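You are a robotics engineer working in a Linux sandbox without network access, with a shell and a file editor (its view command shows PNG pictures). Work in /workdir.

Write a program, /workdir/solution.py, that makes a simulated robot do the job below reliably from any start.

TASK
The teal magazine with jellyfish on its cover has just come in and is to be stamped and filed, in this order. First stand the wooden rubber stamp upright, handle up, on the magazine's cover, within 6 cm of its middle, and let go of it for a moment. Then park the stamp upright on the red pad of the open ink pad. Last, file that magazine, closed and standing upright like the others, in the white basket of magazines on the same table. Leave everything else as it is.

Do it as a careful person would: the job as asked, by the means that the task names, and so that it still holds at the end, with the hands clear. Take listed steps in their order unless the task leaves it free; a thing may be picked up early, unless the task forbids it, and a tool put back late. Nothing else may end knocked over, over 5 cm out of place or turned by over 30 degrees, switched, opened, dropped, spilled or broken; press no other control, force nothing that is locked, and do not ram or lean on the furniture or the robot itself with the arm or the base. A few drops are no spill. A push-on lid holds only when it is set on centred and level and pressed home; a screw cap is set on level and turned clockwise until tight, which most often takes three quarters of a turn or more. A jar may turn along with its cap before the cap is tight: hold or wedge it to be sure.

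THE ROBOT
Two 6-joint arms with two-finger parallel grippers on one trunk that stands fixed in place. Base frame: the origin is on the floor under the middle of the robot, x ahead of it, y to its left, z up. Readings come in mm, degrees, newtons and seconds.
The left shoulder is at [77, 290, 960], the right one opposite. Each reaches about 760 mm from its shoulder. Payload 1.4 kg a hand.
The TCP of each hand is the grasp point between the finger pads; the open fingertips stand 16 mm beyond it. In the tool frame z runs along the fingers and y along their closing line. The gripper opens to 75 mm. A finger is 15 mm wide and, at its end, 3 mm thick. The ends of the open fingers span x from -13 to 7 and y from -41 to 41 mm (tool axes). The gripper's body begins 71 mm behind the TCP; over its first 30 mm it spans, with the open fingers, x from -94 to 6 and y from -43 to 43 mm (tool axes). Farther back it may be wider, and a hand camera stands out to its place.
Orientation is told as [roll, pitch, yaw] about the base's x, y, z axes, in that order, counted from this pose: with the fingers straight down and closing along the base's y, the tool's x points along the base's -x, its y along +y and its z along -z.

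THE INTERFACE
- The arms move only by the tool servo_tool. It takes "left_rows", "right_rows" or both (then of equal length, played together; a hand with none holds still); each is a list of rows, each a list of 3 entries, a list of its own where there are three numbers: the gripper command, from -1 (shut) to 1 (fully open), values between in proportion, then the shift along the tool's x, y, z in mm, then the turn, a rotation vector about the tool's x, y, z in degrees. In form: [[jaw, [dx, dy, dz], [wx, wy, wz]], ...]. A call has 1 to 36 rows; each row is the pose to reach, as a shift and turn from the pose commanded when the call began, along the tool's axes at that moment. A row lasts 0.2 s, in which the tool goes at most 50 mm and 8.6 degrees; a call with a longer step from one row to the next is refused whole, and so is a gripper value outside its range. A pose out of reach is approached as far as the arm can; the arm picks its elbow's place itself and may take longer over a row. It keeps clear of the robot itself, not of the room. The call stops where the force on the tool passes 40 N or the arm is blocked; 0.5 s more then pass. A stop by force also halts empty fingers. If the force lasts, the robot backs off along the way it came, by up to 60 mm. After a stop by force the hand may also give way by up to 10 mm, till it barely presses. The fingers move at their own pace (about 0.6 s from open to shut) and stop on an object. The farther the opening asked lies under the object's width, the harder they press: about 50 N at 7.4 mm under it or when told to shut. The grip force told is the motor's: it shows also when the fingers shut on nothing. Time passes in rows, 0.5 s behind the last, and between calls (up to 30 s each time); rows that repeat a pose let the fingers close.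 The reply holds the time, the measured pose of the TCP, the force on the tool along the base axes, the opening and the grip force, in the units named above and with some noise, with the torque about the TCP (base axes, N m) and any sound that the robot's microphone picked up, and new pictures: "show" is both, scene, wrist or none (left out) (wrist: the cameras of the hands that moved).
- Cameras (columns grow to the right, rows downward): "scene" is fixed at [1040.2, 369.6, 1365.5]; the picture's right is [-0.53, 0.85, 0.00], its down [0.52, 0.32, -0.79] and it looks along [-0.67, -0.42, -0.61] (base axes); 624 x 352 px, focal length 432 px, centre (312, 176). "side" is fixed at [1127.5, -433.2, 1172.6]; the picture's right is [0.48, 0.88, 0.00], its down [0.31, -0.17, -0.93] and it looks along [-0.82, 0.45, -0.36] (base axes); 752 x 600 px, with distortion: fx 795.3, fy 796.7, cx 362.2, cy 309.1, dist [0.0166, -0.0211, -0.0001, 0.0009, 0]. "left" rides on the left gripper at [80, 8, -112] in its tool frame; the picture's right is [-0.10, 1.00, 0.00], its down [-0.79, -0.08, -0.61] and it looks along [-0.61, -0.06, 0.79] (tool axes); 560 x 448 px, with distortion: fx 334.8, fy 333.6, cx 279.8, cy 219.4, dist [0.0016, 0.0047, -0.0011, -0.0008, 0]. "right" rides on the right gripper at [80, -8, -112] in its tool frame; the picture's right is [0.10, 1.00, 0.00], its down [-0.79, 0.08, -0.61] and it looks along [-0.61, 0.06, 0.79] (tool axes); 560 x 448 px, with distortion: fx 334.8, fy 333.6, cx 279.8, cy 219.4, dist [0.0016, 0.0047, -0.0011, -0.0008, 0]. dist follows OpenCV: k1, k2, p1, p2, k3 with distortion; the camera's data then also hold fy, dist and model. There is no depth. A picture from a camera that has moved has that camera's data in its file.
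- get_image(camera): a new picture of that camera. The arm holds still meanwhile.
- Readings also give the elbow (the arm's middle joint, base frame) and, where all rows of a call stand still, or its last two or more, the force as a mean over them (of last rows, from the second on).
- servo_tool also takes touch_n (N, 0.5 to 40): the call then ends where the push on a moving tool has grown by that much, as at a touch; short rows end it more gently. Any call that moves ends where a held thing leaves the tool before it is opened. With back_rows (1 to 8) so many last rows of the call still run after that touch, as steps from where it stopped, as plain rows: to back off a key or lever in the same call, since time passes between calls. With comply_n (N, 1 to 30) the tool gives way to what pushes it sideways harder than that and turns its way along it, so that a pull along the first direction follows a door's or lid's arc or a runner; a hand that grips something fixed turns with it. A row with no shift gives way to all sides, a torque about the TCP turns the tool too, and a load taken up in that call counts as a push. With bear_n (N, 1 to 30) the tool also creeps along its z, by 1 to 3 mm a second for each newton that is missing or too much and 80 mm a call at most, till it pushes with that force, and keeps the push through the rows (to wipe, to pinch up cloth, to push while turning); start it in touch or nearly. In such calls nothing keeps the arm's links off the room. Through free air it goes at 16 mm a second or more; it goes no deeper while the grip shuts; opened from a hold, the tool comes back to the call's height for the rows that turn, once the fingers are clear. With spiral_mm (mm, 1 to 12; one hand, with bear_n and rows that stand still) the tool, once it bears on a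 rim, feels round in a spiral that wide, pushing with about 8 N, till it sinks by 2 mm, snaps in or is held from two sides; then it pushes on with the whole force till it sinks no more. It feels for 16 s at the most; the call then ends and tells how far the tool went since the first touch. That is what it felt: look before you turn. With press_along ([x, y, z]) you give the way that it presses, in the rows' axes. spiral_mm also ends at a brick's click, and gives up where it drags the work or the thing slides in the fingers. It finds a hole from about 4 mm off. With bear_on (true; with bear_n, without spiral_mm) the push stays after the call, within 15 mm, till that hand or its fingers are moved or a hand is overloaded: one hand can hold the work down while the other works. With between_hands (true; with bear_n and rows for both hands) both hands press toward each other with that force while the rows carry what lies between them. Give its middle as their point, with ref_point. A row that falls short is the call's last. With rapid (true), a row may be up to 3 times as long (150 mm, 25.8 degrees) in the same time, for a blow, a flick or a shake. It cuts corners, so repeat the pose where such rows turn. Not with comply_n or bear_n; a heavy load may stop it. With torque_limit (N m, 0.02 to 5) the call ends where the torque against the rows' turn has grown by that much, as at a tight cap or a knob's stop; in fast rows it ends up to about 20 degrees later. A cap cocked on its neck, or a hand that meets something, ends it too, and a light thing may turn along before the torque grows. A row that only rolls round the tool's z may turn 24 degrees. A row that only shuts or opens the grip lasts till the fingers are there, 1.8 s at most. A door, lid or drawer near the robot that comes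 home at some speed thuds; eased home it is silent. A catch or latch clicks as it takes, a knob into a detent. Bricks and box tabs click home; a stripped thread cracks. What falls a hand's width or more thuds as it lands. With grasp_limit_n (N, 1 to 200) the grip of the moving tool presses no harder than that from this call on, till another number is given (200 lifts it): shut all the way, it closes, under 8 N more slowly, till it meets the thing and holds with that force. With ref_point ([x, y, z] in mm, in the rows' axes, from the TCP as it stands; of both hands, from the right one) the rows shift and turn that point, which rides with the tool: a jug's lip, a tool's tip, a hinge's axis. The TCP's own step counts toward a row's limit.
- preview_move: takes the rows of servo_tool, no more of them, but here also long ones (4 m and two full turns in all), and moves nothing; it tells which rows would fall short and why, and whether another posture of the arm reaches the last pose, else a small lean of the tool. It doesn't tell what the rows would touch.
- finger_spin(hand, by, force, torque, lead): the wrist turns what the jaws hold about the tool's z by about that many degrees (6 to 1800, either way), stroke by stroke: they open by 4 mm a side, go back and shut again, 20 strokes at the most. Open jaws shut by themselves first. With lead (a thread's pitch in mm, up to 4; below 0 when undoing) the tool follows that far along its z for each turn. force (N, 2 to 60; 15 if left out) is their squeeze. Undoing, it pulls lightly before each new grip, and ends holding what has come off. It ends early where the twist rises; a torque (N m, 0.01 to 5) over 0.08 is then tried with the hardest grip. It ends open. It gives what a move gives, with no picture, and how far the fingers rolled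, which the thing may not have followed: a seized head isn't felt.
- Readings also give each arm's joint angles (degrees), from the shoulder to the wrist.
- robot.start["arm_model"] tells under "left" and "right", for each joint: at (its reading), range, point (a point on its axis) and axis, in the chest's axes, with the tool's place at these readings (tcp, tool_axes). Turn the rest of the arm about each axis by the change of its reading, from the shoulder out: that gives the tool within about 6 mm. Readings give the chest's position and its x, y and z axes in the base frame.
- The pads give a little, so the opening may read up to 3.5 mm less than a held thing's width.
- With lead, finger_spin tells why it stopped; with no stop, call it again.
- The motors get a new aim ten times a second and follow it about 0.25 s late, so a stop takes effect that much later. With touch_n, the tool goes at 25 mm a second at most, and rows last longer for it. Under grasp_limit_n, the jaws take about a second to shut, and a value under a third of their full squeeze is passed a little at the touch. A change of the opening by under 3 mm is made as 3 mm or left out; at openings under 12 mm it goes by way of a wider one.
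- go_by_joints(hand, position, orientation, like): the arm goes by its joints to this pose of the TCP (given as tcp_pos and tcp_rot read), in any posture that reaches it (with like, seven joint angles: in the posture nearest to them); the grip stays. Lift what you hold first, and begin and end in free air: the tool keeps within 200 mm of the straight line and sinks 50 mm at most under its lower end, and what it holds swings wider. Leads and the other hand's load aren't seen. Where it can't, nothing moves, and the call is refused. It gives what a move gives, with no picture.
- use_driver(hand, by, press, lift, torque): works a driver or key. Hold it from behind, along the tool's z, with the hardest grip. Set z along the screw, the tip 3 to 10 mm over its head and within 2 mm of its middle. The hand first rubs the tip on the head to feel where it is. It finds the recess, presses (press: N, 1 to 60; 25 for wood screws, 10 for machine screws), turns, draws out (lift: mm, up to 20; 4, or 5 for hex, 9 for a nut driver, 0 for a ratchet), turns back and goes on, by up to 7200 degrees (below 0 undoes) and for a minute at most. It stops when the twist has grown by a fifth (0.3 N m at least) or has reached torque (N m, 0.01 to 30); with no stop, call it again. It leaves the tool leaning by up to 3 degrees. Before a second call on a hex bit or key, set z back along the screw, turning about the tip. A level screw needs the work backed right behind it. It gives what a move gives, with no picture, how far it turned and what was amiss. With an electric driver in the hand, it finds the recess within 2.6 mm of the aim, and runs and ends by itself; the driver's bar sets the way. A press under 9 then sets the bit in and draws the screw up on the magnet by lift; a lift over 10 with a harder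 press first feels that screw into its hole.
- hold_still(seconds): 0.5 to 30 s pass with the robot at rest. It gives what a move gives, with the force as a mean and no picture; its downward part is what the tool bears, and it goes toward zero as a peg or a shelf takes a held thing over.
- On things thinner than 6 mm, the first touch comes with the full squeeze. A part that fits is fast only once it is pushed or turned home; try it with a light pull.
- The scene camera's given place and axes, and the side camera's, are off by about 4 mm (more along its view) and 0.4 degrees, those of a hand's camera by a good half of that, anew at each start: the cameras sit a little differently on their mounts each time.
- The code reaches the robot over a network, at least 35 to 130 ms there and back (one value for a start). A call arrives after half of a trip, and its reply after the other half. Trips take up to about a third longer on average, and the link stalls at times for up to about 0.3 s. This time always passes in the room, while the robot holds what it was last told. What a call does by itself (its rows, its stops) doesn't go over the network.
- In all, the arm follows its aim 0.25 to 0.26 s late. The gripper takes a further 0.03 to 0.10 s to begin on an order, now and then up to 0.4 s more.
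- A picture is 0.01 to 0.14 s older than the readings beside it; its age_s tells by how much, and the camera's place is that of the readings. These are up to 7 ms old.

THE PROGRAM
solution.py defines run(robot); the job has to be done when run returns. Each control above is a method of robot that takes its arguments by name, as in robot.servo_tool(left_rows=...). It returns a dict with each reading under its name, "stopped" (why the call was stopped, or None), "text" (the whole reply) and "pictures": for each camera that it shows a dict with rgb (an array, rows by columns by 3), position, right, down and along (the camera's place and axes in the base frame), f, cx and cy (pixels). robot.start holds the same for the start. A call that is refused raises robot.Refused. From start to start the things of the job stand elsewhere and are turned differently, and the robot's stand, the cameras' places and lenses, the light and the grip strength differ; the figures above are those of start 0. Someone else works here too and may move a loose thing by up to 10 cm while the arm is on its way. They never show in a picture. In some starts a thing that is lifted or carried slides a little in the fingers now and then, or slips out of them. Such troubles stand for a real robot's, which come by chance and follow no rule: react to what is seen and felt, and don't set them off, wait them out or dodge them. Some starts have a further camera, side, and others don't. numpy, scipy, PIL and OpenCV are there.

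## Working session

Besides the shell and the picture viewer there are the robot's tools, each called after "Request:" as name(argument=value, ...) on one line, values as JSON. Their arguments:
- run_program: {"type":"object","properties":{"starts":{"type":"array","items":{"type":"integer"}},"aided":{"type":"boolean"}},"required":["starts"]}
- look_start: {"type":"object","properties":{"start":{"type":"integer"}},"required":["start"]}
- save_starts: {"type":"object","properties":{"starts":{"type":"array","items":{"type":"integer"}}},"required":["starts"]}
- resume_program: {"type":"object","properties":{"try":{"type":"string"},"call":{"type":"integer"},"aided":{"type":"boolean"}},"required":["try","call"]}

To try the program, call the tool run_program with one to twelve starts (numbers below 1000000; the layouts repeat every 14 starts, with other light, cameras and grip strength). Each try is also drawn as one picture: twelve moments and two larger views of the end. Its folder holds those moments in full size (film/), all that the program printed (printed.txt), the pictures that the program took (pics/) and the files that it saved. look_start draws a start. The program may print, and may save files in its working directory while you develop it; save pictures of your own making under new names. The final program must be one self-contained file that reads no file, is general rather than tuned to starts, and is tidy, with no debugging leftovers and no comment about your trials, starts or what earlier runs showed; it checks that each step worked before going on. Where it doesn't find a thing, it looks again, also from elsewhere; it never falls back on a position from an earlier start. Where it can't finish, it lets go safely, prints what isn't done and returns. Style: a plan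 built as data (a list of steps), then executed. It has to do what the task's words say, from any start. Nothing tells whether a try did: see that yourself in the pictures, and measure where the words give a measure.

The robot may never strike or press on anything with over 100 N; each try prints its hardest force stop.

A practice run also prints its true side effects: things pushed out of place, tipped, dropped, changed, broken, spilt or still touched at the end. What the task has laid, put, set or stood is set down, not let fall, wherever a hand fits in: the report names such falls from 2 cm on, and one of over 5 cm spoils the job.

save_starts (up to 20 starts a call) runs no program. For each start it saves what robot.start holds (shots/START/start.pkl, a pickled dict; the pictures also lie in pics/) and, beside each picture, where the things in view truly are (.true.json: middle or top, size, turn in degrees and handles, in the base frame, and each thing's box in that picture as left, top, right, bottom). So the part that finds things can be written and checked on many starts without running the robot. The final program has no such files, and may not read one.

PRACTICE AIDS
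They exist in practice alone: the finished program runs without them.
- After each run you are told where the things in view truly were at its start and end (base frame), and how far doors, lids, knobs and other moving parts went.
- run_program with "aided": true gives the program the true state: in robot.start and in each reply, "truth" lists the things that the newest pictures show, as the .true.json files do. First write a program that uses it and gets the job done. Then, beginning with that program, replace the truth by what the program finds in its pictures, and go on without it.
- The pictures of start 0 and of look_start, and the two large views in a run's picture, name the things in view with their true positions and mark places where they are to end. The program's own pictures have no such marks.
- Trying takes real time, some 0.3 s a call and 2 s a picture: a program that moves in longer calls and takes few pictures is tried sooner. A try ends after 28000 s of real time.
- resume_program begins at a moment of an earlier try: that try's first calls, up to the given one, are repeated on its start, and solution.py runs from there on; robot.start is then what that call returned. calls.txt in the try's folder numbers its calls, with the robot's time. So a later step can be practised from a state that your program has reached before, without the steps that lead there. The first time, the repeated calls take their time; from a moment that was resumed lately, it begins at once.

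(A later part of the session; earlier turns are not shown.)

```bash
cd /workdir/dev && cat p1_geom.py p2_things.py
```

```text
"""Stamp the jellyfish magazine, park the stamp on the ink pad, file the magazine.

One estimate holds the poses of the things and the errors of the cameras and of
the arms' joints; each picture refines it by fitting the things' outlines.
Grasps and paths are chosen by their clearance in that estimate.  The job is
the list PLAN at the end of the file.  Lengths are in mm, angles in degrees.
"""
import functools
import itertools
from collections import namedtuple

import cv2
import numpy as np
from scipy.spatial import cKDTree
from scipy.spatial.transform import Rotation

X, Y, Z = np.eye(3)
DOWN = np.diag([-1.0, 1.0, -1.0])       # the tool's axes at orientation [0, 0, 0]
SIDES = ("left", "right")


class Trouble(Exception):
    """A step can't go on the way it began."""


# ---------------------------------------------------------------- geometry
# Poses are 4 x 4 matrices; the helpers also take stacks of them.

def pose(rotation=np.eye(3), position=(0, 0, 0)):
    rotation, position = np.asarray(rotation, float), np.asarray(position, float)
    out = np.zeros(np.broadcast_shapes(rotation.shape[:-2], position.shape[:-1]) + (4, 4))
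    out[..., :3, :3], out[..., :3, 3], out[..., 3, 3] = rotation, position, 1
    return out


def spin(vector):
    """The rotation matrix of a rotation vector."""
    vector = np.asarray(vector, float)
    flat = Rotation.from_rotvec(vector.reshape(-1, 3), degrees=True).as_matrix()
    return flat.reshape(vector.shape + (3,))


def turn(axis, angle):
    return spin(np.asarray(angle, float)[..., None] * axis)


def turn_of(rotation):
    """The rotation vector of a rotation matrix."""
    flat = Rotation.from_matrix(rotation.reshape(-1, 3, 3)).as_rotvec(degrees=True)
    return flat.reshape(rotation.shape[:-1])


def inverse(a):
    back = np.swapaxes(a[..., :3, :3], -1, -2)
    return pose(back, -(back @ a[..., :3, 3:])[..., 0])


def place(a, points):
    """Points given in the frame a, in the frame that a is given in."""
    return points @ np.swapaxes(a[..., :3, :3], -1, -2) + a[..., None, :3, 3]


def shifted(a, by):
    return pose(a[..., :3, :3], a[..., :3, 3] + by)


def nudged(a, by):
    """The pose shifted by by[:3] and turned about its own origin by by[3:]."""
    return pose(spin(by[..., 3:]) @ a[..., :3, :3], a[..., :3, 3] + by[..., :3])


def between(a, b):
    """The nudge that takes pose a to pose b."""
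    rotation = b[..., :3, :3] @ np.swapaxes(a[..., :3, :3], -1, -2)
    return np.concatenate([b[..., :3, 3] - a[..., :3, 3], turn_of(rotation)], -1)


def apart(a, b):
    """How far two poses are from each other, a degree counting as 3 mm."""
    return norm(between(a, b) * [1, 1, 1, 3, 3, 3])


def norm(v):
    return np.linalg.norm(v, axis=-1)


def unit(v):
    return v / np.maximum(norm(v), 1e-9)[..., None]


def heading(v):
    return np.degrees(np.arctan2(v[..., 1], v[..., 0]))


def lean(a):
    """How far a pose's z axis is from straight up."""
    return np.degrees(np.arccos(np.clip(a[..., 2, 2], -1, 1)))


def wrapped(angle, period=360.0):
    return (angle + period / 2) % period - period / 2


def pairs(items):
    return zip(items[:-1], items[1:])


def combinations(*choices):
    """Every combination of the choices, as one array for each of them."""
    return np.array(list(itertools.product(*choices)), float).T


def overlap(a, b):
    """The signed distance to where two shapes at right angles to each other overlap."""
    return np.hypot(np.maximum(a, 0), np.maximum(b, 0)) + np.minimum(np.maximum(a, b), 0)


def to_rectangle(p, half_x, half_y, corner=0.0):
    return overlap(abs(p[..., 0]) - half_x + corner, abs(p[..., 1]) - half_y + corner) - corner


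def to_box(p, half_x, half_y, low, high):
    return overlap(to_rectangle(p, half_x, half_y), np.maximum(low - p[..., 2], p[..., 2] - high))


def rectangle(half_x, half_y, z, corner=0.0):
    """The vertices of a level rectangle, with rounded corners if asked."""
    steps = np.linspace(0, 90, 5) if corner else [45]
    return np.array([[sx * (half_x - corner), sy * (half_y - corner), z]
                     + corner * turn(Z, 90 * k + step) @ X
                     for k, (sx, sy) in enumerate([(1, 1), (-1, 1), (-1, -1), (1, -1)])
                     for step in steps])


def circle(radius, z):
    return turn(Z, np.arange(0, 360, 22.5)) @ (radius * X) + z * Z


# ---------------------------------------------------------------- the robot's build

FULL_OPENING = 75.0
WRIST = np.array([-44.0, 0.0, -166.0])  # where the last two axes meet, in the tool frame


@functools.lru_cache(maxsize=64)
def hand_balls(opening):
    """Balls (x, y, z, radius) that fill the fingers, the body and the camera, in the tool frame."""
    balls, z = [], 13.5
    while z > -62:
        radius = np.interp(-z, [-13.5, 0, 60], [2.5, 3.3, 11.5])
        low = np.interp(-z, [-16, 0, 20, 40, 54], [-10, -19, -37, -62, -94]) + radius
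        high = np.interp(-z, [-16, 65], [4.5, 8]) - radius
        for x in np.linspace(low, high, 2 + int((high - low) / (1.5 * radius))):
            balls += [(x, side * (opening / 2 + radius), z, radius) for side in (1, -1)]
        z -= 1.5 * radius
    balls += [(x, y, -78, 11) for x in np.linspace(-84, -3, 6) for y in np.linspace(-33, 33, 5)]
    balls += [(x, y, -66, 7) for x in (-87, 0) for y in np.linspace(-35, 35, 8)]
    balls += [(-44, 0, z, 31) for z in range(-100, -200, -18)] + [(-82, 0, -95, 14)]
    balls += [(x, 0, -122, 7) for x in range(-10, 80, 12)] + [(88, 0, -123, 22)]
    return np.array(balls, float)


def carried(a, balls):
    """Balls given in the frame a, in the base frame."""
    centres = place(a, balls[:, :3])
    return np.concatenate([centres, np.broadcast_to(balls[:, 3:], centres.shape[:-1] + (1,))], -1)


class Linkage:
    """One arm's kinematics.  q is its six joint angles, or a stack of them."""

    def __init__(self, start, side):
        model = start["arm_model"][side]
        self.used = [i for i, axis in enumerate(model["axis"]) if any(axis)]
        chest = pose(np.transpose(start["chest axes"]), start["chest position"])
        self.rest = np.array(model["at"])[self.used]
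        self.low, self.high = np.array(model["range"])[self.used].T
        self.points = place(chest, np.array(model["point"])[self.used])
        self.axes = unit(np.array(model["axis"])[self.used] @ chest[:3, :3].T)
        self.tool = chest @ pose(spin(turn_of(np.transpose(model["tool_axes"]))), model["tcp"])

    def chain(self, q):
        """The tool's pose, and a point on each joint's axis with the axis' direction."""
        frame, points, axes = pose(position=np.zeros(q.shape[:-1] + (3,))), [], []
        for i, (point, axis) in enumerate(zip(self.points, self.axes)):
            points.append(frame[..., :3, :3] @ point + frame[..., :3, 3])
            axes.append(frame[..., :3, :3] @ axis)
            rotation = turn(axis, q[..., i] - self.rest[i])
            frame = frame @ pose(rotation, point - rotation @ point)
        return frame @ self.tool, np.stack(points, -2), np.stack(axes, -2)

    def forward(self, q):
        return self.chain(q)[0]

    def solve(self, target, seed=None):
        """Joint angles for the target poses, and whether they reach them."""
        if seed is None:
            wrist = place(target, WRIST[None])[..., 0, :]
            swing = heading(wrist - self.points[0]) - heading(self.points[3] - self.points[0])
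            seed = np.zeros(target.shape[:-2] + (6,)) + [0, 25, 105, 10, 90, 0]
            seed[..., 0] = self.rest[0] + wrapped(swing) * self.axes[0, 2]
        q = np.broadcast_to(seed, target.shape[:-2] + (6,))
        weight = np.array([1, 1, 1, 3.5, 3.5, 3.5])
        for _ in range(30):
            tool, points, axes = self.chain(q)
            error = between(tool, target) * weight
            if np.all(norm(error) < 0.05):
                break
            swings = np.radians(np.cross(axes, tool[..., None, :3, 3] - points))
            rates = np.concatenate([swings, axes], -1) * weight
            step = np.linalg.solve(rates @ np.swapaxes(rates, -1, -2) + 0.02 * np.eye(6),
                                   rates @ error[..., None])[..., 0]
            step /= np.maximum(1, abs(step).max(-1, keepdims=True) / 20)
            q = np.clip(q + step, self.low, self.high)
        return q, norm(error) < 0.5

    def margin(self, q):
        """How far the joints are from their limits, the elbow from being stretched."""
        room = np.minimum(q - self.low, self.high - q) - [0, 0, 0, 0, 10, 0]
        return np.minimum(room.min(-1), (q[..., 2] - 20) / 2)

    def balls(self, q):
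        """Balls that fill the wrist and the forearm (the first 12), then the upper arm."""
        tool, points, axes = self.chain(q)
        shoulder, elbow, pitch = (points[..., i, :] for i in (1, 2, 3))
        wrist = place(tool, WRIST[None])[..., 0, :]
        out = unit(points[..., 4, :] - wrist)
        parts = [(wrist + out * d, 34) for d in (40, 62)] + [((pitch + wrist) / 2 + out * 45, 25)]
        parts += [(pitch + axes[..., 3, :] * d, 36) for d in (-15, 15)]
        parts += [(pitch + (elbow - pitch) * t, 33) for t in np.linspace(0.15, 1, 7)]
        parts += [(elbow + (shoulder - elbow) * t, 42) for t in np.linspace(0.15, 1, 7)]
        return np.stack([np.concatenate([p, np.full(p.shape[:-1] + (1,), r)], -1)
                         for p, r in parts], -2)


# ---------------------------------------------------------------- the things
# The magazine's frame: origin in its middle, spine at -x, head at +y, cover at +z.
# The others' origins are in the middle of their feet; the basket's issues lean toward its +y.

TABLE = 720.0                           # the first guess of the table's height
HALF_WIDTH, HALF_HEIGHT, HALF_THICKNESS = 102.5, 137.5, 2.6
RIM, RIM_X, RIM_Y = 98.0, 135.5, 88.5   # both baskets
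BASKET_FLOOR = 3.0
FRONT_FOOT, FRONT_LEAN = -37.0, 15.0    # the cover of the foremost filed issue
PAD_TOP, PAD_X, PAD_Y = 14.0, 51.0, 32.0
STAMP_X, STAMP_Y, STAMP_BLOCK, KNOB, KNOB_RADIUS = 31.0, 16.0, 17.0, 61.0, 15.0


def to_magazine(p):
    return to_box(p, HALF_WIDTH, HALF_HEIGHT, -HALF_THICKNESS, HALF_THICKNESS)


def to_walls(p):
    """The distance to a basket's tapering walls and its rolled rim."""
    z = p[..., 2]
    inset, half = np.interp(z, [0, 85, 90], [19, 9, 5]), np.interp(z, [85, 90], [2, 5])
    return overlap(abs(to_rectangle(p, RIM_X, RIM_Y, 35) + inset) - half, z - RIM)


def to_issues(p):
    """The distance to the issues that stand in the basket."""
    y, z = p[..., 1], p[..., 2]
    slope = np.radians(FRONT_LEAN)
    front = (FRONT_FOOT - y) * np.cos(slope) + (z - BASKET_FLOOR) * np.sin(slope)
    back = y - 66 - 0.14 * z
    return overlap(overlap(abs(p[..., 0] - 4) - 110, np.maximum(front, back)),
                   z - np.interp(y, [35, 80], [271, 287]))


def to_stamp(p):
    z = p[..., 2]
    radius = np.interp(z, [33, 55, 69, 78], [8, KNOB_RADIUS, KNOB_RADIUS, 8])
    handle = overlap(norm(p[..., :2]) - radius, abs(z - 39) - 39)
    return np.minimum(to_box(p, STAMP_X, STAMP_Y, 0, STAMP_BLOCK), handle)


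def stamp_parts():
    block = [rectangle(STAMP_X - 0.5, STAMP_Y - 0.5, z, 2.5) for z in (4, STAMP_BLOCK - 0.5)]
    neck = [circle(8, STAMP_BLOCK), circle(7, 33)]
    knob = [circle(r, z) for z, r in ((33, 7), (45, 10.7), (55, 14.1), (62, 15), (69, 13.5), (75, 8), (78, 1))]
    return [np.vstack(part) for part in (block, neck, knob)]


def stamp_balls():
    block = [(x, y, 6, 6) for x in np.linspace(-26, 26, 6) for y in (-11, 0, 11)]
    return np.array(block + [(0, 0, 22, 9), (0, 0, 38, 9), (0, 0, KNOB, KNOB_RADIUS + 1)], float)


def cover_parts():
    """The black title strip along the spine, and the teal picture beside it."""
    return [rectangle((high - low) / 2, HALF_HEIGHT, HALF_THICKNESS) + (high + low) / 2 * X
            for low, high in ((-HALF_WIDTH, -67), (-65, HALF_WIDTH))]


def magazine_balls():
    x, y = combinations(np.linspace(-100, 100, 11), np.linspace(-135, 135, 15))
    return np.stack([x, y, 0 * x, 0 * x + HALF_THICKNESS], -1)


def stamp_rests():
    """Upright, fallen on a long side and fallen on a short side, with the knob over the origin."""
    fallen = [pose(rotation, height * Z - rotation @ (KNOB * Z) * [1, 1, 0])
              for rotation, height in ((turn(X, 91), STAMP_Y), (turn(Y, 109), 34.8))]
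    return [(pose(), range(-90, 90, 15))] + [(rest, range(0, 360, 15)) for rest in fallen]


# parts: convex pieces whose outline is sought; tube: that outline is a line this thick, not an
# edge; spacing: of the points along it; radius: of its last part, roughly; rests: its poses on a
# surface, each with the turns to try; solid: the distance to it; balls: its shape when carried.
Shape = namedtuple("Shape", "parts tube spacing radius rests solid balls")
SQUARELY = range(-42, 43, 6)
SHAPES = {
    "magazine": Shape(cover_parts(), 0, 8, 130, [(pose(position=(RIM + HALF_THICKNESS) * Z), SQUARELY)],
                      to_magazine, magazine_balls()),
    "basket": Shape([rectangle(RIM_X - 5, RIM_Y - 5, RIM - 5, 30)], 10, 10, 130, [(pose(), SQUARELY)],
                    lambda p: np.minimum(to_walls(p), to_issues(p)), None),
    "tray": Shape([np.vstack([rectangle(RIM_X - inset, RIM_Y - inset, z, 35 - inset)
                              for inset, z in ((18, 1), (1.5, 89.5), (0, 93), (1.5, 96.5), (5, RIM))])],
                  0, 10, 130, [(pose(), SQUARELY)], to_walls, None),
    "pad": Shape([rectangle(PAD_X, PAD_Y, PAD_TOP, 3)], 0, 5, 45, [(pose(), range(-90, 90, 15))],
                 lambda p: to_box(p, PAD_X + 4, PAD_Y + 4, 0, PAD_TOP + 2), None),
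    "stamp": Shape(stamp_parts(), 0, 3, 15, stamp_rests(), to_stamp, stamp_balls()),
}
SURFACES = [("tray", RIM_X - 20, RIM_Y - 20, BASKET_FLOOR), ("pad", PAD_X, PAD_Y, PAD_TOP),
            ("magazine", HALF_WIDTH, HALF_HEIGHT, HALF_THICKNESS)]

# force: of the grip; widths: the openings at which the fingers hold the thing; lift: how far it is
# raised at first; slip: how far it may slide and turn about the TCP in one move (tool axes).
Hold = namedtuple("Hold", "force widths lift slip")
HOLDS = {"stamp": Hold(30, (12, 66), 15, np.array([2, 0.3, 2, 1.5, 12, 1.5])),
         "magazine": Hold(200, (1.5, 9), 70, np.array([4, 0.3, 4, 1, 8, 1]))}
```

```bash
cd /workdir/dev && cat p4_motion.py; cat wrap.py; cat t32.py; cat res.py; cat brief.sh
```

```text
# ---------------------------------------------------------------- moving

FAST, STEADY, SLOW = (40, 6), (22, 4), (7, 1.5)         # mm and degrees a row, at the most
FRICTION = np.array([0.15, 0.4, 0.2, 0.2, 0.2, 0.2])     # how far each joint trails its aim
SAFE, ROOMY = 10.0, 25.0                                # the least clearance on a way; beyond this none is better
FREELY = np.array([12, 15, 15, 25, 20, 30])             # how widely detours are sought, by joint


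def to_trunk(p):
    return overlap(p[..., 0] - 170, p[..., 2] - 860)


def jaw_for(opening):
    return 2 * opening / FULL_OPENING - 1


def polyline(corners, count):
    """So many points to each leg of a path of joint angles, the first corner left out."""
    t = np.linspace(0, 1, count + 1)[1:, None]
    legs = corners[..., :-1, None, :] * (1 - t) + corners[..., 1:, None, :] * t
    return legs.reshape(corners.shape[:-2] + (-1, 6))


class Arm:
    """Moves one arm in the estimated world.  Its joint angles are the true ones."""

    def __init__(self, robot, world, side):
        self.robot, self.world, self.side, self.links = robot, world, side, world.links[side]
        self.way = np.zeros(6)          # which way each joint moved last
        self.jaw = 1.0

    @property
    def hand(self):
        return self.world.hand(self.side)

    @property
    def joints(self):
        return self.world.q[self.side] + self.world.part(self.side + " joints")

    @property
    def opening(self):
        return self.world.opening[self.side]

    @property
    def held(self):
        return next((name for name, side in self.world.holder.items() if side == self.side), None)

    def grip(self):
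        """The held thing's pose in the hand."""
        return inverse(self.hand) @ self.world.at(self.held)

    def grips(self, name):
        low, high = HOLDS[name].widths
        return low < self.opening < high

    def load(self):
        return carried(self.grip(), SHAPES[self.held].balls) if self.held else np.zeros((0, 4))

    # -- planning

    def clearance(self, q, opening, load=np.zeros((0, 4)), without=(), others=True):
        """How far the arm and its load keep from the things, the table, the trunk and the other arm."""
        own, links = np.vstack([hand_balls(opening), load]), self.links.balls(q)
        balls = np.concatenate([carried(self.links.forward(q), own), links], -2)
        points, radii = balls[..., :3], balls[..., 3]
        room = np.minimum(self.world.distance(points, [self.held, *without]), points[..., 2] - self.world.table())
        room[..., :-7] = np.minimum(room[..., :-7], to_trunk(points[..., :-7, :]) - 10)
        room = (room - radii).min(-1)
        if others:
            other = self.world.arm_balls(SIDES[self.side == "left"])
            gaps = cKDTree(other[:, :3]).query(points[..., ::3, :])[0] - radii[..., ::3]
            room = np.minimum(room, gaps.min(-1) - 70)
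        return room

    def rate(self, poses, opening, others=False, **how):
        """For each pose, the least of its clearance and its joints' margin; far below 0 out of reach."""
        q, reached = self.links.solve(poses)
        value = np.full(reached.shape, -99.0)
        if not reached.any():
            return value
        value[reached] = np.minimum(self.clearance(q[reached], opening, others=others, **how),
                                    2 * self.links.margin(q[reached]))
        return np.minimum(value, ROOMY)

    def route(self, goal):
        """A short path with good clearance from the present joint angles to the goal."""
        start, opening, load = self.joints, self.opening, self.load()
        ends = np.array([start, goal])
        room_at_ends = self.clearance(ends, opening, load)

        def costs(vias, count):
            """For each path its cost, and whether it is safe; near tight ends less room will do."""
            first, last = (np.broadcast_to(end, (len(vias), 1, 6)) for end in ends)
            corners = np.concatenate([first, vias, last], 1)
            paths = polyline(corners, count)
            room, hands = self.clearance(paths, opening, load), self.links.forward(paths)
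            gone = apart(hands[..., None, :, :], self.links.forward(ends))
            lack = np.minimum((room_at_ends + 0.15 * gone).min(-1), ROOMY) - room
            safe = np.all(room > np.minimum((room_at_ends - 3 + 0.1 * gone).min(-1), SAFE), 1)
            length = norm(np.diff(corners, axis=1) / FREELY).sum(1)
            length += norm(np.diff(hands[..., :3, 3], axis=1)).sum(1) / 100
            return np.maximum(lack, 0).max(1), length + 20 * ~safe, safe, paths

        best = np.array([[(2 * start + goal) / 3, (start + 2 * goal) / 3]])
        for number, width in enumerate((1.0, 0.6, 0.35, 0.2, 1.5, 0.7, 0.35, 0.2, 2.0, 1.0, 0.5, 0.25, 0.15, 0)):
            lack, length, safe, paths = costs(best, 24)
            pick = np.argmin(lack + length)
            if safe[pick] and (lack[pick] < {0: 2, 4: 3, 8: 7}.get(number, 0) or not width):
                return paths[pick]
            tries = np.repeat(best, 90 // len(best), 0)
            tries = tries + width * FREELY * (self.world.random.normal(size=(len(tries), 1, 6))
                                              + 0.6 * self.world.random.normal(size=tries.shape))
            tries = np.clip(np.vstack([best, tries]), self.links.low + 5, self.links.high - 5)
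            best = tries[np.argsort(sum(costs(tries, 10)[:2]))[:6]]
        raise Trouble("there is no free way for the %s arm" % self.side)

    # -- acting

    def servo(self, rows, **options):
        reply = self.robot.servo_tool(**{self.side + "_rows": rows}, **options)
        self.world.take_readings(reply)
        return reply

    def set_jaw(self, opening, force=200, rows=4):
        """Open the fingers that wide; 0 shuts them on what is between."""
        self.jaw = jaw_for(opening)
        self.servo([[self.jaw, [0, 0, 0], [0, 0, 0]]] * rows, grasp_limit_n=force)

    def follow(self, path, pace, opening=None):
        """Go through the joint angles of a path, aiming ahead of them by the joints' friction.
        The fingers go to the opening meanwhile, if one is given."""
        jaws = [self.jaw, self.jaw if opening is None else jaw_for(opening)]
        here, offsets = self.world.q[self.side], self.world.part(self.side + " joints")
        if self.held:
            self.world.allow_slip(self.held)
        aims = [here + self.way * FRICTION]
        for reading in path - offsets:
            moves = abs(reading - here) > 0.08
            self.way = np.where(moves, np.sign(reading - here), self.way)
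            here = np.where(moves, reading, here)
            aims.append(here + self.way * FRICTION)
        poses = self.links.forward(np.array(aims))
        steps = between(poses[:-1], poses[1:])
        time = np.r_[0, np.cumsum(np.maximum(norm(steps[:, :3]) / pace[0], norm(steps[:, 3:]) / pace[1]) + 1e-6)]
        for first, last in pairs(np.linspace(0, time[-1], 2 + int(time[-1] / 20))):
            t = np.linspace(0, 1, 3 + int(1.5 * (last - first)))
            eased = first + (last - first) * t * t * (3 - 2 * t)
            poses = self.links.forward(np.transpose([np.interp(eased, time, aim) for aim in np.transpose(aims)]))
            rows = [[float(jaw), p[:3, 3].tolist(), turn_of(p[:3, :3]).tolist()]
                    for jaw, p in zip(np.interp(eased[1:], time[[0, -1]], jaws), inverse(poses[0]) @ poses[1:])]
            self.jaw = rows[-1][0]
            reply = self.servo(rows + rows[-1:])
            if reply["stopped"]:
                raise Trouble("the %s arm was stopped: %s" % (self.side, reply["stopped"]))
            if self.held and not self.grips(self.held):
                raise Trouble("the %s has slipped from the fingers" % self.held)
        if abs(self.world.q[self.side] - here).max() > 5:
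            raise Trouble("the %s arm fell short of its aim" % self.side)

    def glide(self, target, opening=None):
        """Move the hand slowly in a straight line to a pose."""
        poses = nudged(self.hand, np.linspace(0, 1, 13)[1:, None] * between(self.hand, target))
        error = between(self.hand, self.links.forward(self.joints))
        path, reached = self.links.solve(nudged(poses, error), self.joints)
        if not reached.all():
            raise Trouble("the %s arm can't reach there" % self.side)
        self.follow(path, SLOW, opening)

    def settle(self, target):
        """Glide to a pose and correct until the hand has come to rest on it."""
        for glides in range(3):
            miss = norm(between(self.hand, target) * [1, 1, 1, 1.5, 1.5, 1.5])
            if miss < 2.5:
                break
            if glides and miss > 17:
                raise Trouble("something is in the way of the %s hand" % self.side)
            self.glide(target)

    def travel(self, target, short=0):
        """Take the hand to a pose by a free way, or stop so far short of it."""
        goal, reached = self.links.solve(target)
        if not reached:
            raise Trouble("the %s arm can't reach there" % self.side)
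        if apart(self.hand, target) > 1.5 * short:
            path = self.route(goal)
            far = np.flatnonzero(apart(self.links.forward(path), target) >= short)
            self.follow(path[:far[-1] + 1], STEADY if self.held else FAST)

    def retreat(self):
        """Draw the hand out of a tight place in a straight line, no farther than it needs."""
        back, lengths = -self.hand[:3, 2], np.arange(0, 151, 10)[:, None]
        ways = unit(np.array([back, back * [1, 1, 0], back + Z, Z, Z + 0.15 * Y]))
        poses = shifted(self.hand, lengths[..., None] * ways)
        value = self.rate(poses, self.opening, load=self.load())
        score = 2 * np.minimum.accumulate(value) + np.minimum(value, 20) - lengths / 25
        length, way = np.unravel_index(np.argmax(score), score.shape)
        if length:
            self.glide(poses[length, way])

    def lower(self):
        """Go straight down until the load is on whatever lies under it."""
        poses = shifted(self.hand, -np.arange(0, 400, 3)[:, None] * Z)
        self.glide(poses[np.argmax(self.rate(poses[1:], self.opening, load=self.load()) < -2)])

# development wrapper: logs calls and observations of dev/core.py, injects faults listed in dev/inject.py
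import sys,pickle,time,traceback,os
sys.path.insert(0,'/workdir/dev')
import core
from core import *
import dv
LOG=open('log.txt','w'); OBS=[]; CALLS=[]; S=dict(call=0,truth={},pics={},t=0,job=None,phase='',n=0)
def say(*a): print(f"[{S['call']:3d} {S['t']:5.1f}]",*a,file=LOG,flush=True)
def r1(x): return np.round(np.asarray(x,float),1).tolist()
def pop_injection():
    import fcntl
    with open('/workdir/dev/inject.txt','a+') as f:
        fcntl.flock(f,fcntl.LOCK_EX); f.seek(0); L=f.read().split('\n')
        f.seek(0); f.truncate(); f.write('\n'.join(L[1:]))
    return eval(L[0]) if L and L[0].strip() else []
INJ=pop_injection(); say('inject',INJ)
def due(kind):
    for i in INJ:
        if i[0]==kind and i[1]==S['phase'] and i[2]==S['n']: INJ.remove(i); say('INJECT',i); return i
def displace():      # ('move',phase,0,name,dx,dy,yaw,blind looks): the estimate is displaced
    while (i:=due('move')):
        w=S['job'].world; w.anchor[i[3]]=nudged(w.anchor[i[3]],np.array([i[4],i[5],0,0,0,i[6]],float)); S['blind']=i[7]
_confirm=Job.confirm
def confirm(self,*a):
    if S.get('blind'): S['blind']-=1; return
    _confirm(self,*a)
Job.confirm=confirm
_let_go=Job.let_go
def let_go(self,arm,*a):      # ('topple',phase,None,angle): the hand leans the stamp sideways before it opens
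    n=S['n']; S['n']=None; i=due('topple'); S['n']=n
    if i:
        ax=self.world.at('stamp')[:3,0]; ax=ax*np.sign(ax[0]); h=arm.hand
        arm.glide(nudged(h,np.r_[0,0,3,i[3]*ax])); _let_go(self,arm,70,*a[1:]); arm.glide(shifted(h,40*Z)); return
    _let_go(self,arm,*a)
Job.let_go=let_go
_skew=Job.choose_skew
def choose_skew(self,arm):      # ('noskew',phase,0): forces put_back once
    return None if due('noskew') else _skew(self,arm)
Job.choose_skew=choose_skew
def take_truth(rep):
    S['truth']={}
    for t in rep.get('truth') or []:
        if t['name']=='rubber stamp': S['truth']['stamp']=t
        if t['name']=='ink pad' and 'top' in t: S['truth']['pad']=t
        if t['name']=='magazine' and t.get('centre') and (t['centre'][1]<150 or 'mag' in S and norm(np.array(t['centre'])-S['mag'])<14): S['truth']['magazine']=t
    S['raw']=rep.get('truth')
class Proxy:
    def __init__(s,robot): s._r=robot; s.start=robot.start; s.Refused=robot.Refused; take_truth(robot.start); S['pics'].update(robot.start['pictures'])
    def __getattr__(s,name):
        def f(**k):
            if name=='servo_tool':
                S['n']+=1; side='left' if 'left_rows' in k else 'right'
                i=due('drop')      # ('drop',phase,n,share,opening): fingers open for a moment
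                if i:
                    rows=k[side+'_rows']; a=int(i[3]*len(rows)); r=[[x[0],x[1],x[2]] for x in rows[:a+1]]
                    k={**k,side+'_rows':(r+[[jaw_for(i[4]),r[-1][1],r[-1][2]]]*4+[[-1,r[-1][1],r[-1][2]]]*5)[:36]}
                if due('refuse'): raise s.Refused('injected')
            rep=getattr(s._r,name)(**k); S['call']+=1; S['t']=rep.get('t',S['t'])
            if rep.get('pictures'): S['pics'].update(rep['pictures']); take_truth(rep)
            if name!='get_image':
                side='left' if 'left_rows' in k else 'right'; rows=k.get(side+'_rows',[[0]])
                CALLS.append(dict(side=side,k=k,q=rep.get(side+'_joint angles'),pos=rep.get(side+'_tcp_pos'),rot=rep.get(side+'_tcp_rot'),F=rep.get(side+'_force'),stopped=rep['stopped'],t=S['t'],call=S['call'],text=rep['text'] if rep['stopped'] else ''))
                snd=[l for l in rep['text'].split('\n') if 'sound' in l.lower() or 'heard' in l.lower()]
                say(f"  #{S['n']}",side[0],len(rows),'rows',r1(rep.get(side+'_tcp_pos',0)),'w',rep.get(side+'_width'),'g',rep.get(side+'_grip_force'),'F',rep.get(side+'_force'),rep['stopped'] or '',*snd)
            return rep
        return f
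def patch(cls,name,after=None,show=True,phase=False):
    old=getattr(cls,name)
    @functools.wraps(old)
    def f(self,*a,**k):
        words=[x for x in a if isinstance(x,str)]
        if cls is Job: S['job']=self
        if show: say(name,*words)
        if phase: S['phase']=' '.join([name]+words); S['n']=0; displace()
        if name=='choose_edge_grip': S['phase']='edge'; S['n']=0; displace()
        t0=time.process_time(); r=old(self,*a,**k)
        if after: after(self,r,time.process_time()-t0,*a)
        return r
    setattr(cls,name,f); return f
_study=Job.study
def study(self,view,wanted,anywhere=False,settled=()):
    w=self.world; pic=S['pics'][view.camera]
    if 'magazine' in w.anchor: S['mag']=w.at('magazine')[:3,3]
    rec=dict(world=pickle.dumps(w),camera=view.camera,wanted=list(wanted),anywhere=anywhere,pic={**pic,'rgb':cv2.imencode('.png',pic['rgb'])[1]},truth=S['raw'],call=S['call'])
    seen,missing=_study(self,view,wanted,anywhere,settled); OBS.append(rec); o=[]
    for n in w.anchor:
        m=w.marks(view,n); x=''
        if len(m.points): off,f=w.edges(view,m,3); x=f'{len(f)}/{np.mean(f&(abs(off)<2*np.hypot(.7,.5*m.scale))):.2f}'
        t=S['truth'].get(n); e=''
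        if t and n in seen:
            c=place(w.at(n),np.array([[0,0,dict(stamp=39,pad=14,magazine=-1.5)[n]]]))[0]; e=str(np.round(c-np.array(t.get('centre') or t.get('top'))).astype(int).tolist()).replace(' ','')
            if n=='stamp' and (t['tilt'] or lean(w.at(n))>1): e+=f"tilt{lean(w.at(n)):.0f}/{t['tilt']}"
        if x or n in seen: o.append(f"{n[:3]}{'+' if n in seen else '!' if n in missing else '-'}{x}{e}")
    say(f'OBS{len(OBS)-1}',view.camera,' '.join(o))
    cv2.imwrite(f'obs{len(OBS)-1:02d}.jpg',dv.overlay(w,view,pic['rgb']))
    return seen,missing
Job.study=study
for n in ('survey','take_stamp','set_stamp','take_magazine','file_magazine','clear_hands'): patch(Job,n,phase=True)
for n in ('locate','recover','put_back'): patch(Job,n)
patch(Job,'seek',lambda s,r,dt,v,n,a=False: say('  SEEK',v.camera,n,'anywhere'*a,r,r and r1(s.world.at(n)[:3,3]),r and round(float(lean(s.world.at(n)))),f'{dt:.0f}s'),False)
for n in ('choose_stamp_grip','choose_edge_grip'):
    patch(Job,n,lambda s,r,dt,*a: say('   choose_->',*[x.side if isinstance(x,Arm) else (r1(x[:3,3]),r1(x[:3,2]*10),r1(x[:3,1]*10)) if np.ndim(x)==2 else x for x in r],f'{dt:.0f}s'))
patch(Job,'choose_skew',lambda s,r,dt,*a: r!=0 and r!=S.get('skew') and (say('  skew',r),S.update(skew=r)),False)
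patch(Arm,'route',lambda s,r,dt,*a: say('  route',s.side,f'room {s.clearance(r,s.opening,s.load()).min():.0f} {dt:.0f}s'),False)
patch(Arm,'settle',lambda s,r,dt,t,*a: say('  settled',r1(between(t,s.hand))),False)
def relink(x): return (getattr(Job,x[0].__name__),*x[1:])
core.PLAN[:]=[s._replace(actions=[relink(a) for a in s.actions],check=relink(s.check)) for s in core.PLAN]
def _print(*a): say('PRINT',*a); print(*a)
core.print=_print
class Resumed:      # a fresh start dict in a resumed try
    def __init__(s,robot):
        s._r=robot; row=[[1,[0,0,0],[0,0,0]]]
        rep=robot.servo_tool(left_rows=row,right_rows=row,show='both')
        old=pickle.load(open(open('/workdir/dev/resume.txt').read().strip()+'/calls.pkl','rb'))[0]
        s.start={**old,**rep,'arm_model':old['arm_model']}
    def __getattr__(s,n): return getattr(s._r,n)
def run(robot):
    if robot.start['t']>0: robot=Resumed(robot)
    try: core.run(Proxy(robot)); say('END')
    except Exception: say(traceback.format_exc()); print(traceback.format_exc()[-400:])
    finally: pickle.dump(OBS,open('obs.pkl','wb')); pickle.dump(({k:v for k,v in robot.start.items() if k!='pictures'},CALLS),open('calls.pkl','wb'))
# grips for normal (n) and fallen (f) stamps
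from dv import *
import rec,t4
def desc(arm,g,w,op=46.):
    if not arm: return 'none'
    h=w.at('stamp')@g; v=rec.job(w).rate_stamp_grips(arm,h[None],op)[0]
    return f"{arm.side[0]} az{heading(h[:3,2]):4.0f} tilt{180-lean(h):3.0f} rel{180-lean(g):3.0f} bank{h[2,1]:4.1f} cam{h[2,0]:4.1f} v{v:3.0f}"
def f(s):
    st=load(s); w=t4.true_world(st,truth(s)); j=rec.job(w); out=[]
    if MODE=='n':
        a=desc(*j.choose_stamp_grip(FROM_ABOVE,'magazine'),w)
        w.put('stamp',j.stand_on('magazine',j.arms['right']),spread(1,1))
        return [f'{s:2d} {a} | '+desc(*j.choose_stamp_grip(FROM_ABOVE,'pad'),w)]
    r=np.random.default_rng(s)
    for _ in range(3):
        while True:
            p=np.array([r.uniform(320,600),r.uniform(-400,150),0])
            z=w.support(p[None])[0]; z=z if r.random()<.5 else w.table()[0]
            k=1+(r.random()<.15); P=pose(turn(Z,r.uniform(0,360)),p+z*Z)@SHAPES['stamp'].rests[k][0]
            b=carried(P,stamp_balls()); own=place(inverse(w.at('tray')),b[:,:3]); mg=place(inverse(w.at('magazine')),b[:,:3])
            if z>800 and to_rectangle(mg,HALF_WIDTH,HALF_HEIGHT).max()<0: break
            if z<730 and (w.distance(b[:,:3],['stamp'])-b[:,3]).min()>0 and (to_rectangle(own,RIM_X,RIM_Y).min()>0 or mg[:,0].mean()<-HALF_WIDTH): break
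        w.put('stamp',P,spread(1,1)); res='NONE'
        for n,(pi,d) in enumerate(((FROM_ABOVE,'pad' if z>800 else 'magazine'),(FROM_ABOVE,'table'),(ACROSS_KNOB,None),(ACROSS_BLOCK,None))):
            a=j.choose_stamp_grip(pi,d)
            if a[0]: res=f'{n} '+desc(*a,w,pi.opening); break
        out.append(f'{s:2d} k{k} {p[0]:.0f},{p[1]:.0f},{z:.0f} ax{heading(P[:3,2]):4.0f}: '+res)
    return out
MODE=sys.argv[1]
print('\n'.join(rec.pmap(f,list(map(int,sys.argv[2:])))))
# res.py RUN : outcome lines from the logs
import sys,glob,re
for n in sys.argv[1:]:
  for d in sorted(glob.glob(f'/workdir/runs/{int(n):03d}_*')):
    L=open(d+'/log.txt').read().split('\n'); print('==',d[14:],L[-2][:60])
    for l in L:
        if re.search('PRINT|INJECT|skew|put_back|Error|sound|heard|stop|SEEK .* False',l) : print('  ',l[:170].replace('Trouble in trying to',''))
# brief.sh RUN START : log without the plain motion lines
d=$(ls -d /workdir/runs/$(printf %03d $1)_start${2:-*}); for x in $d; do echo "== $x"; grep -v -E 'rows .*\] *$|route|choose_|settled' $x/log.txt | sed 's/, /,/g' | cut -c1-${W:-150}; done
```

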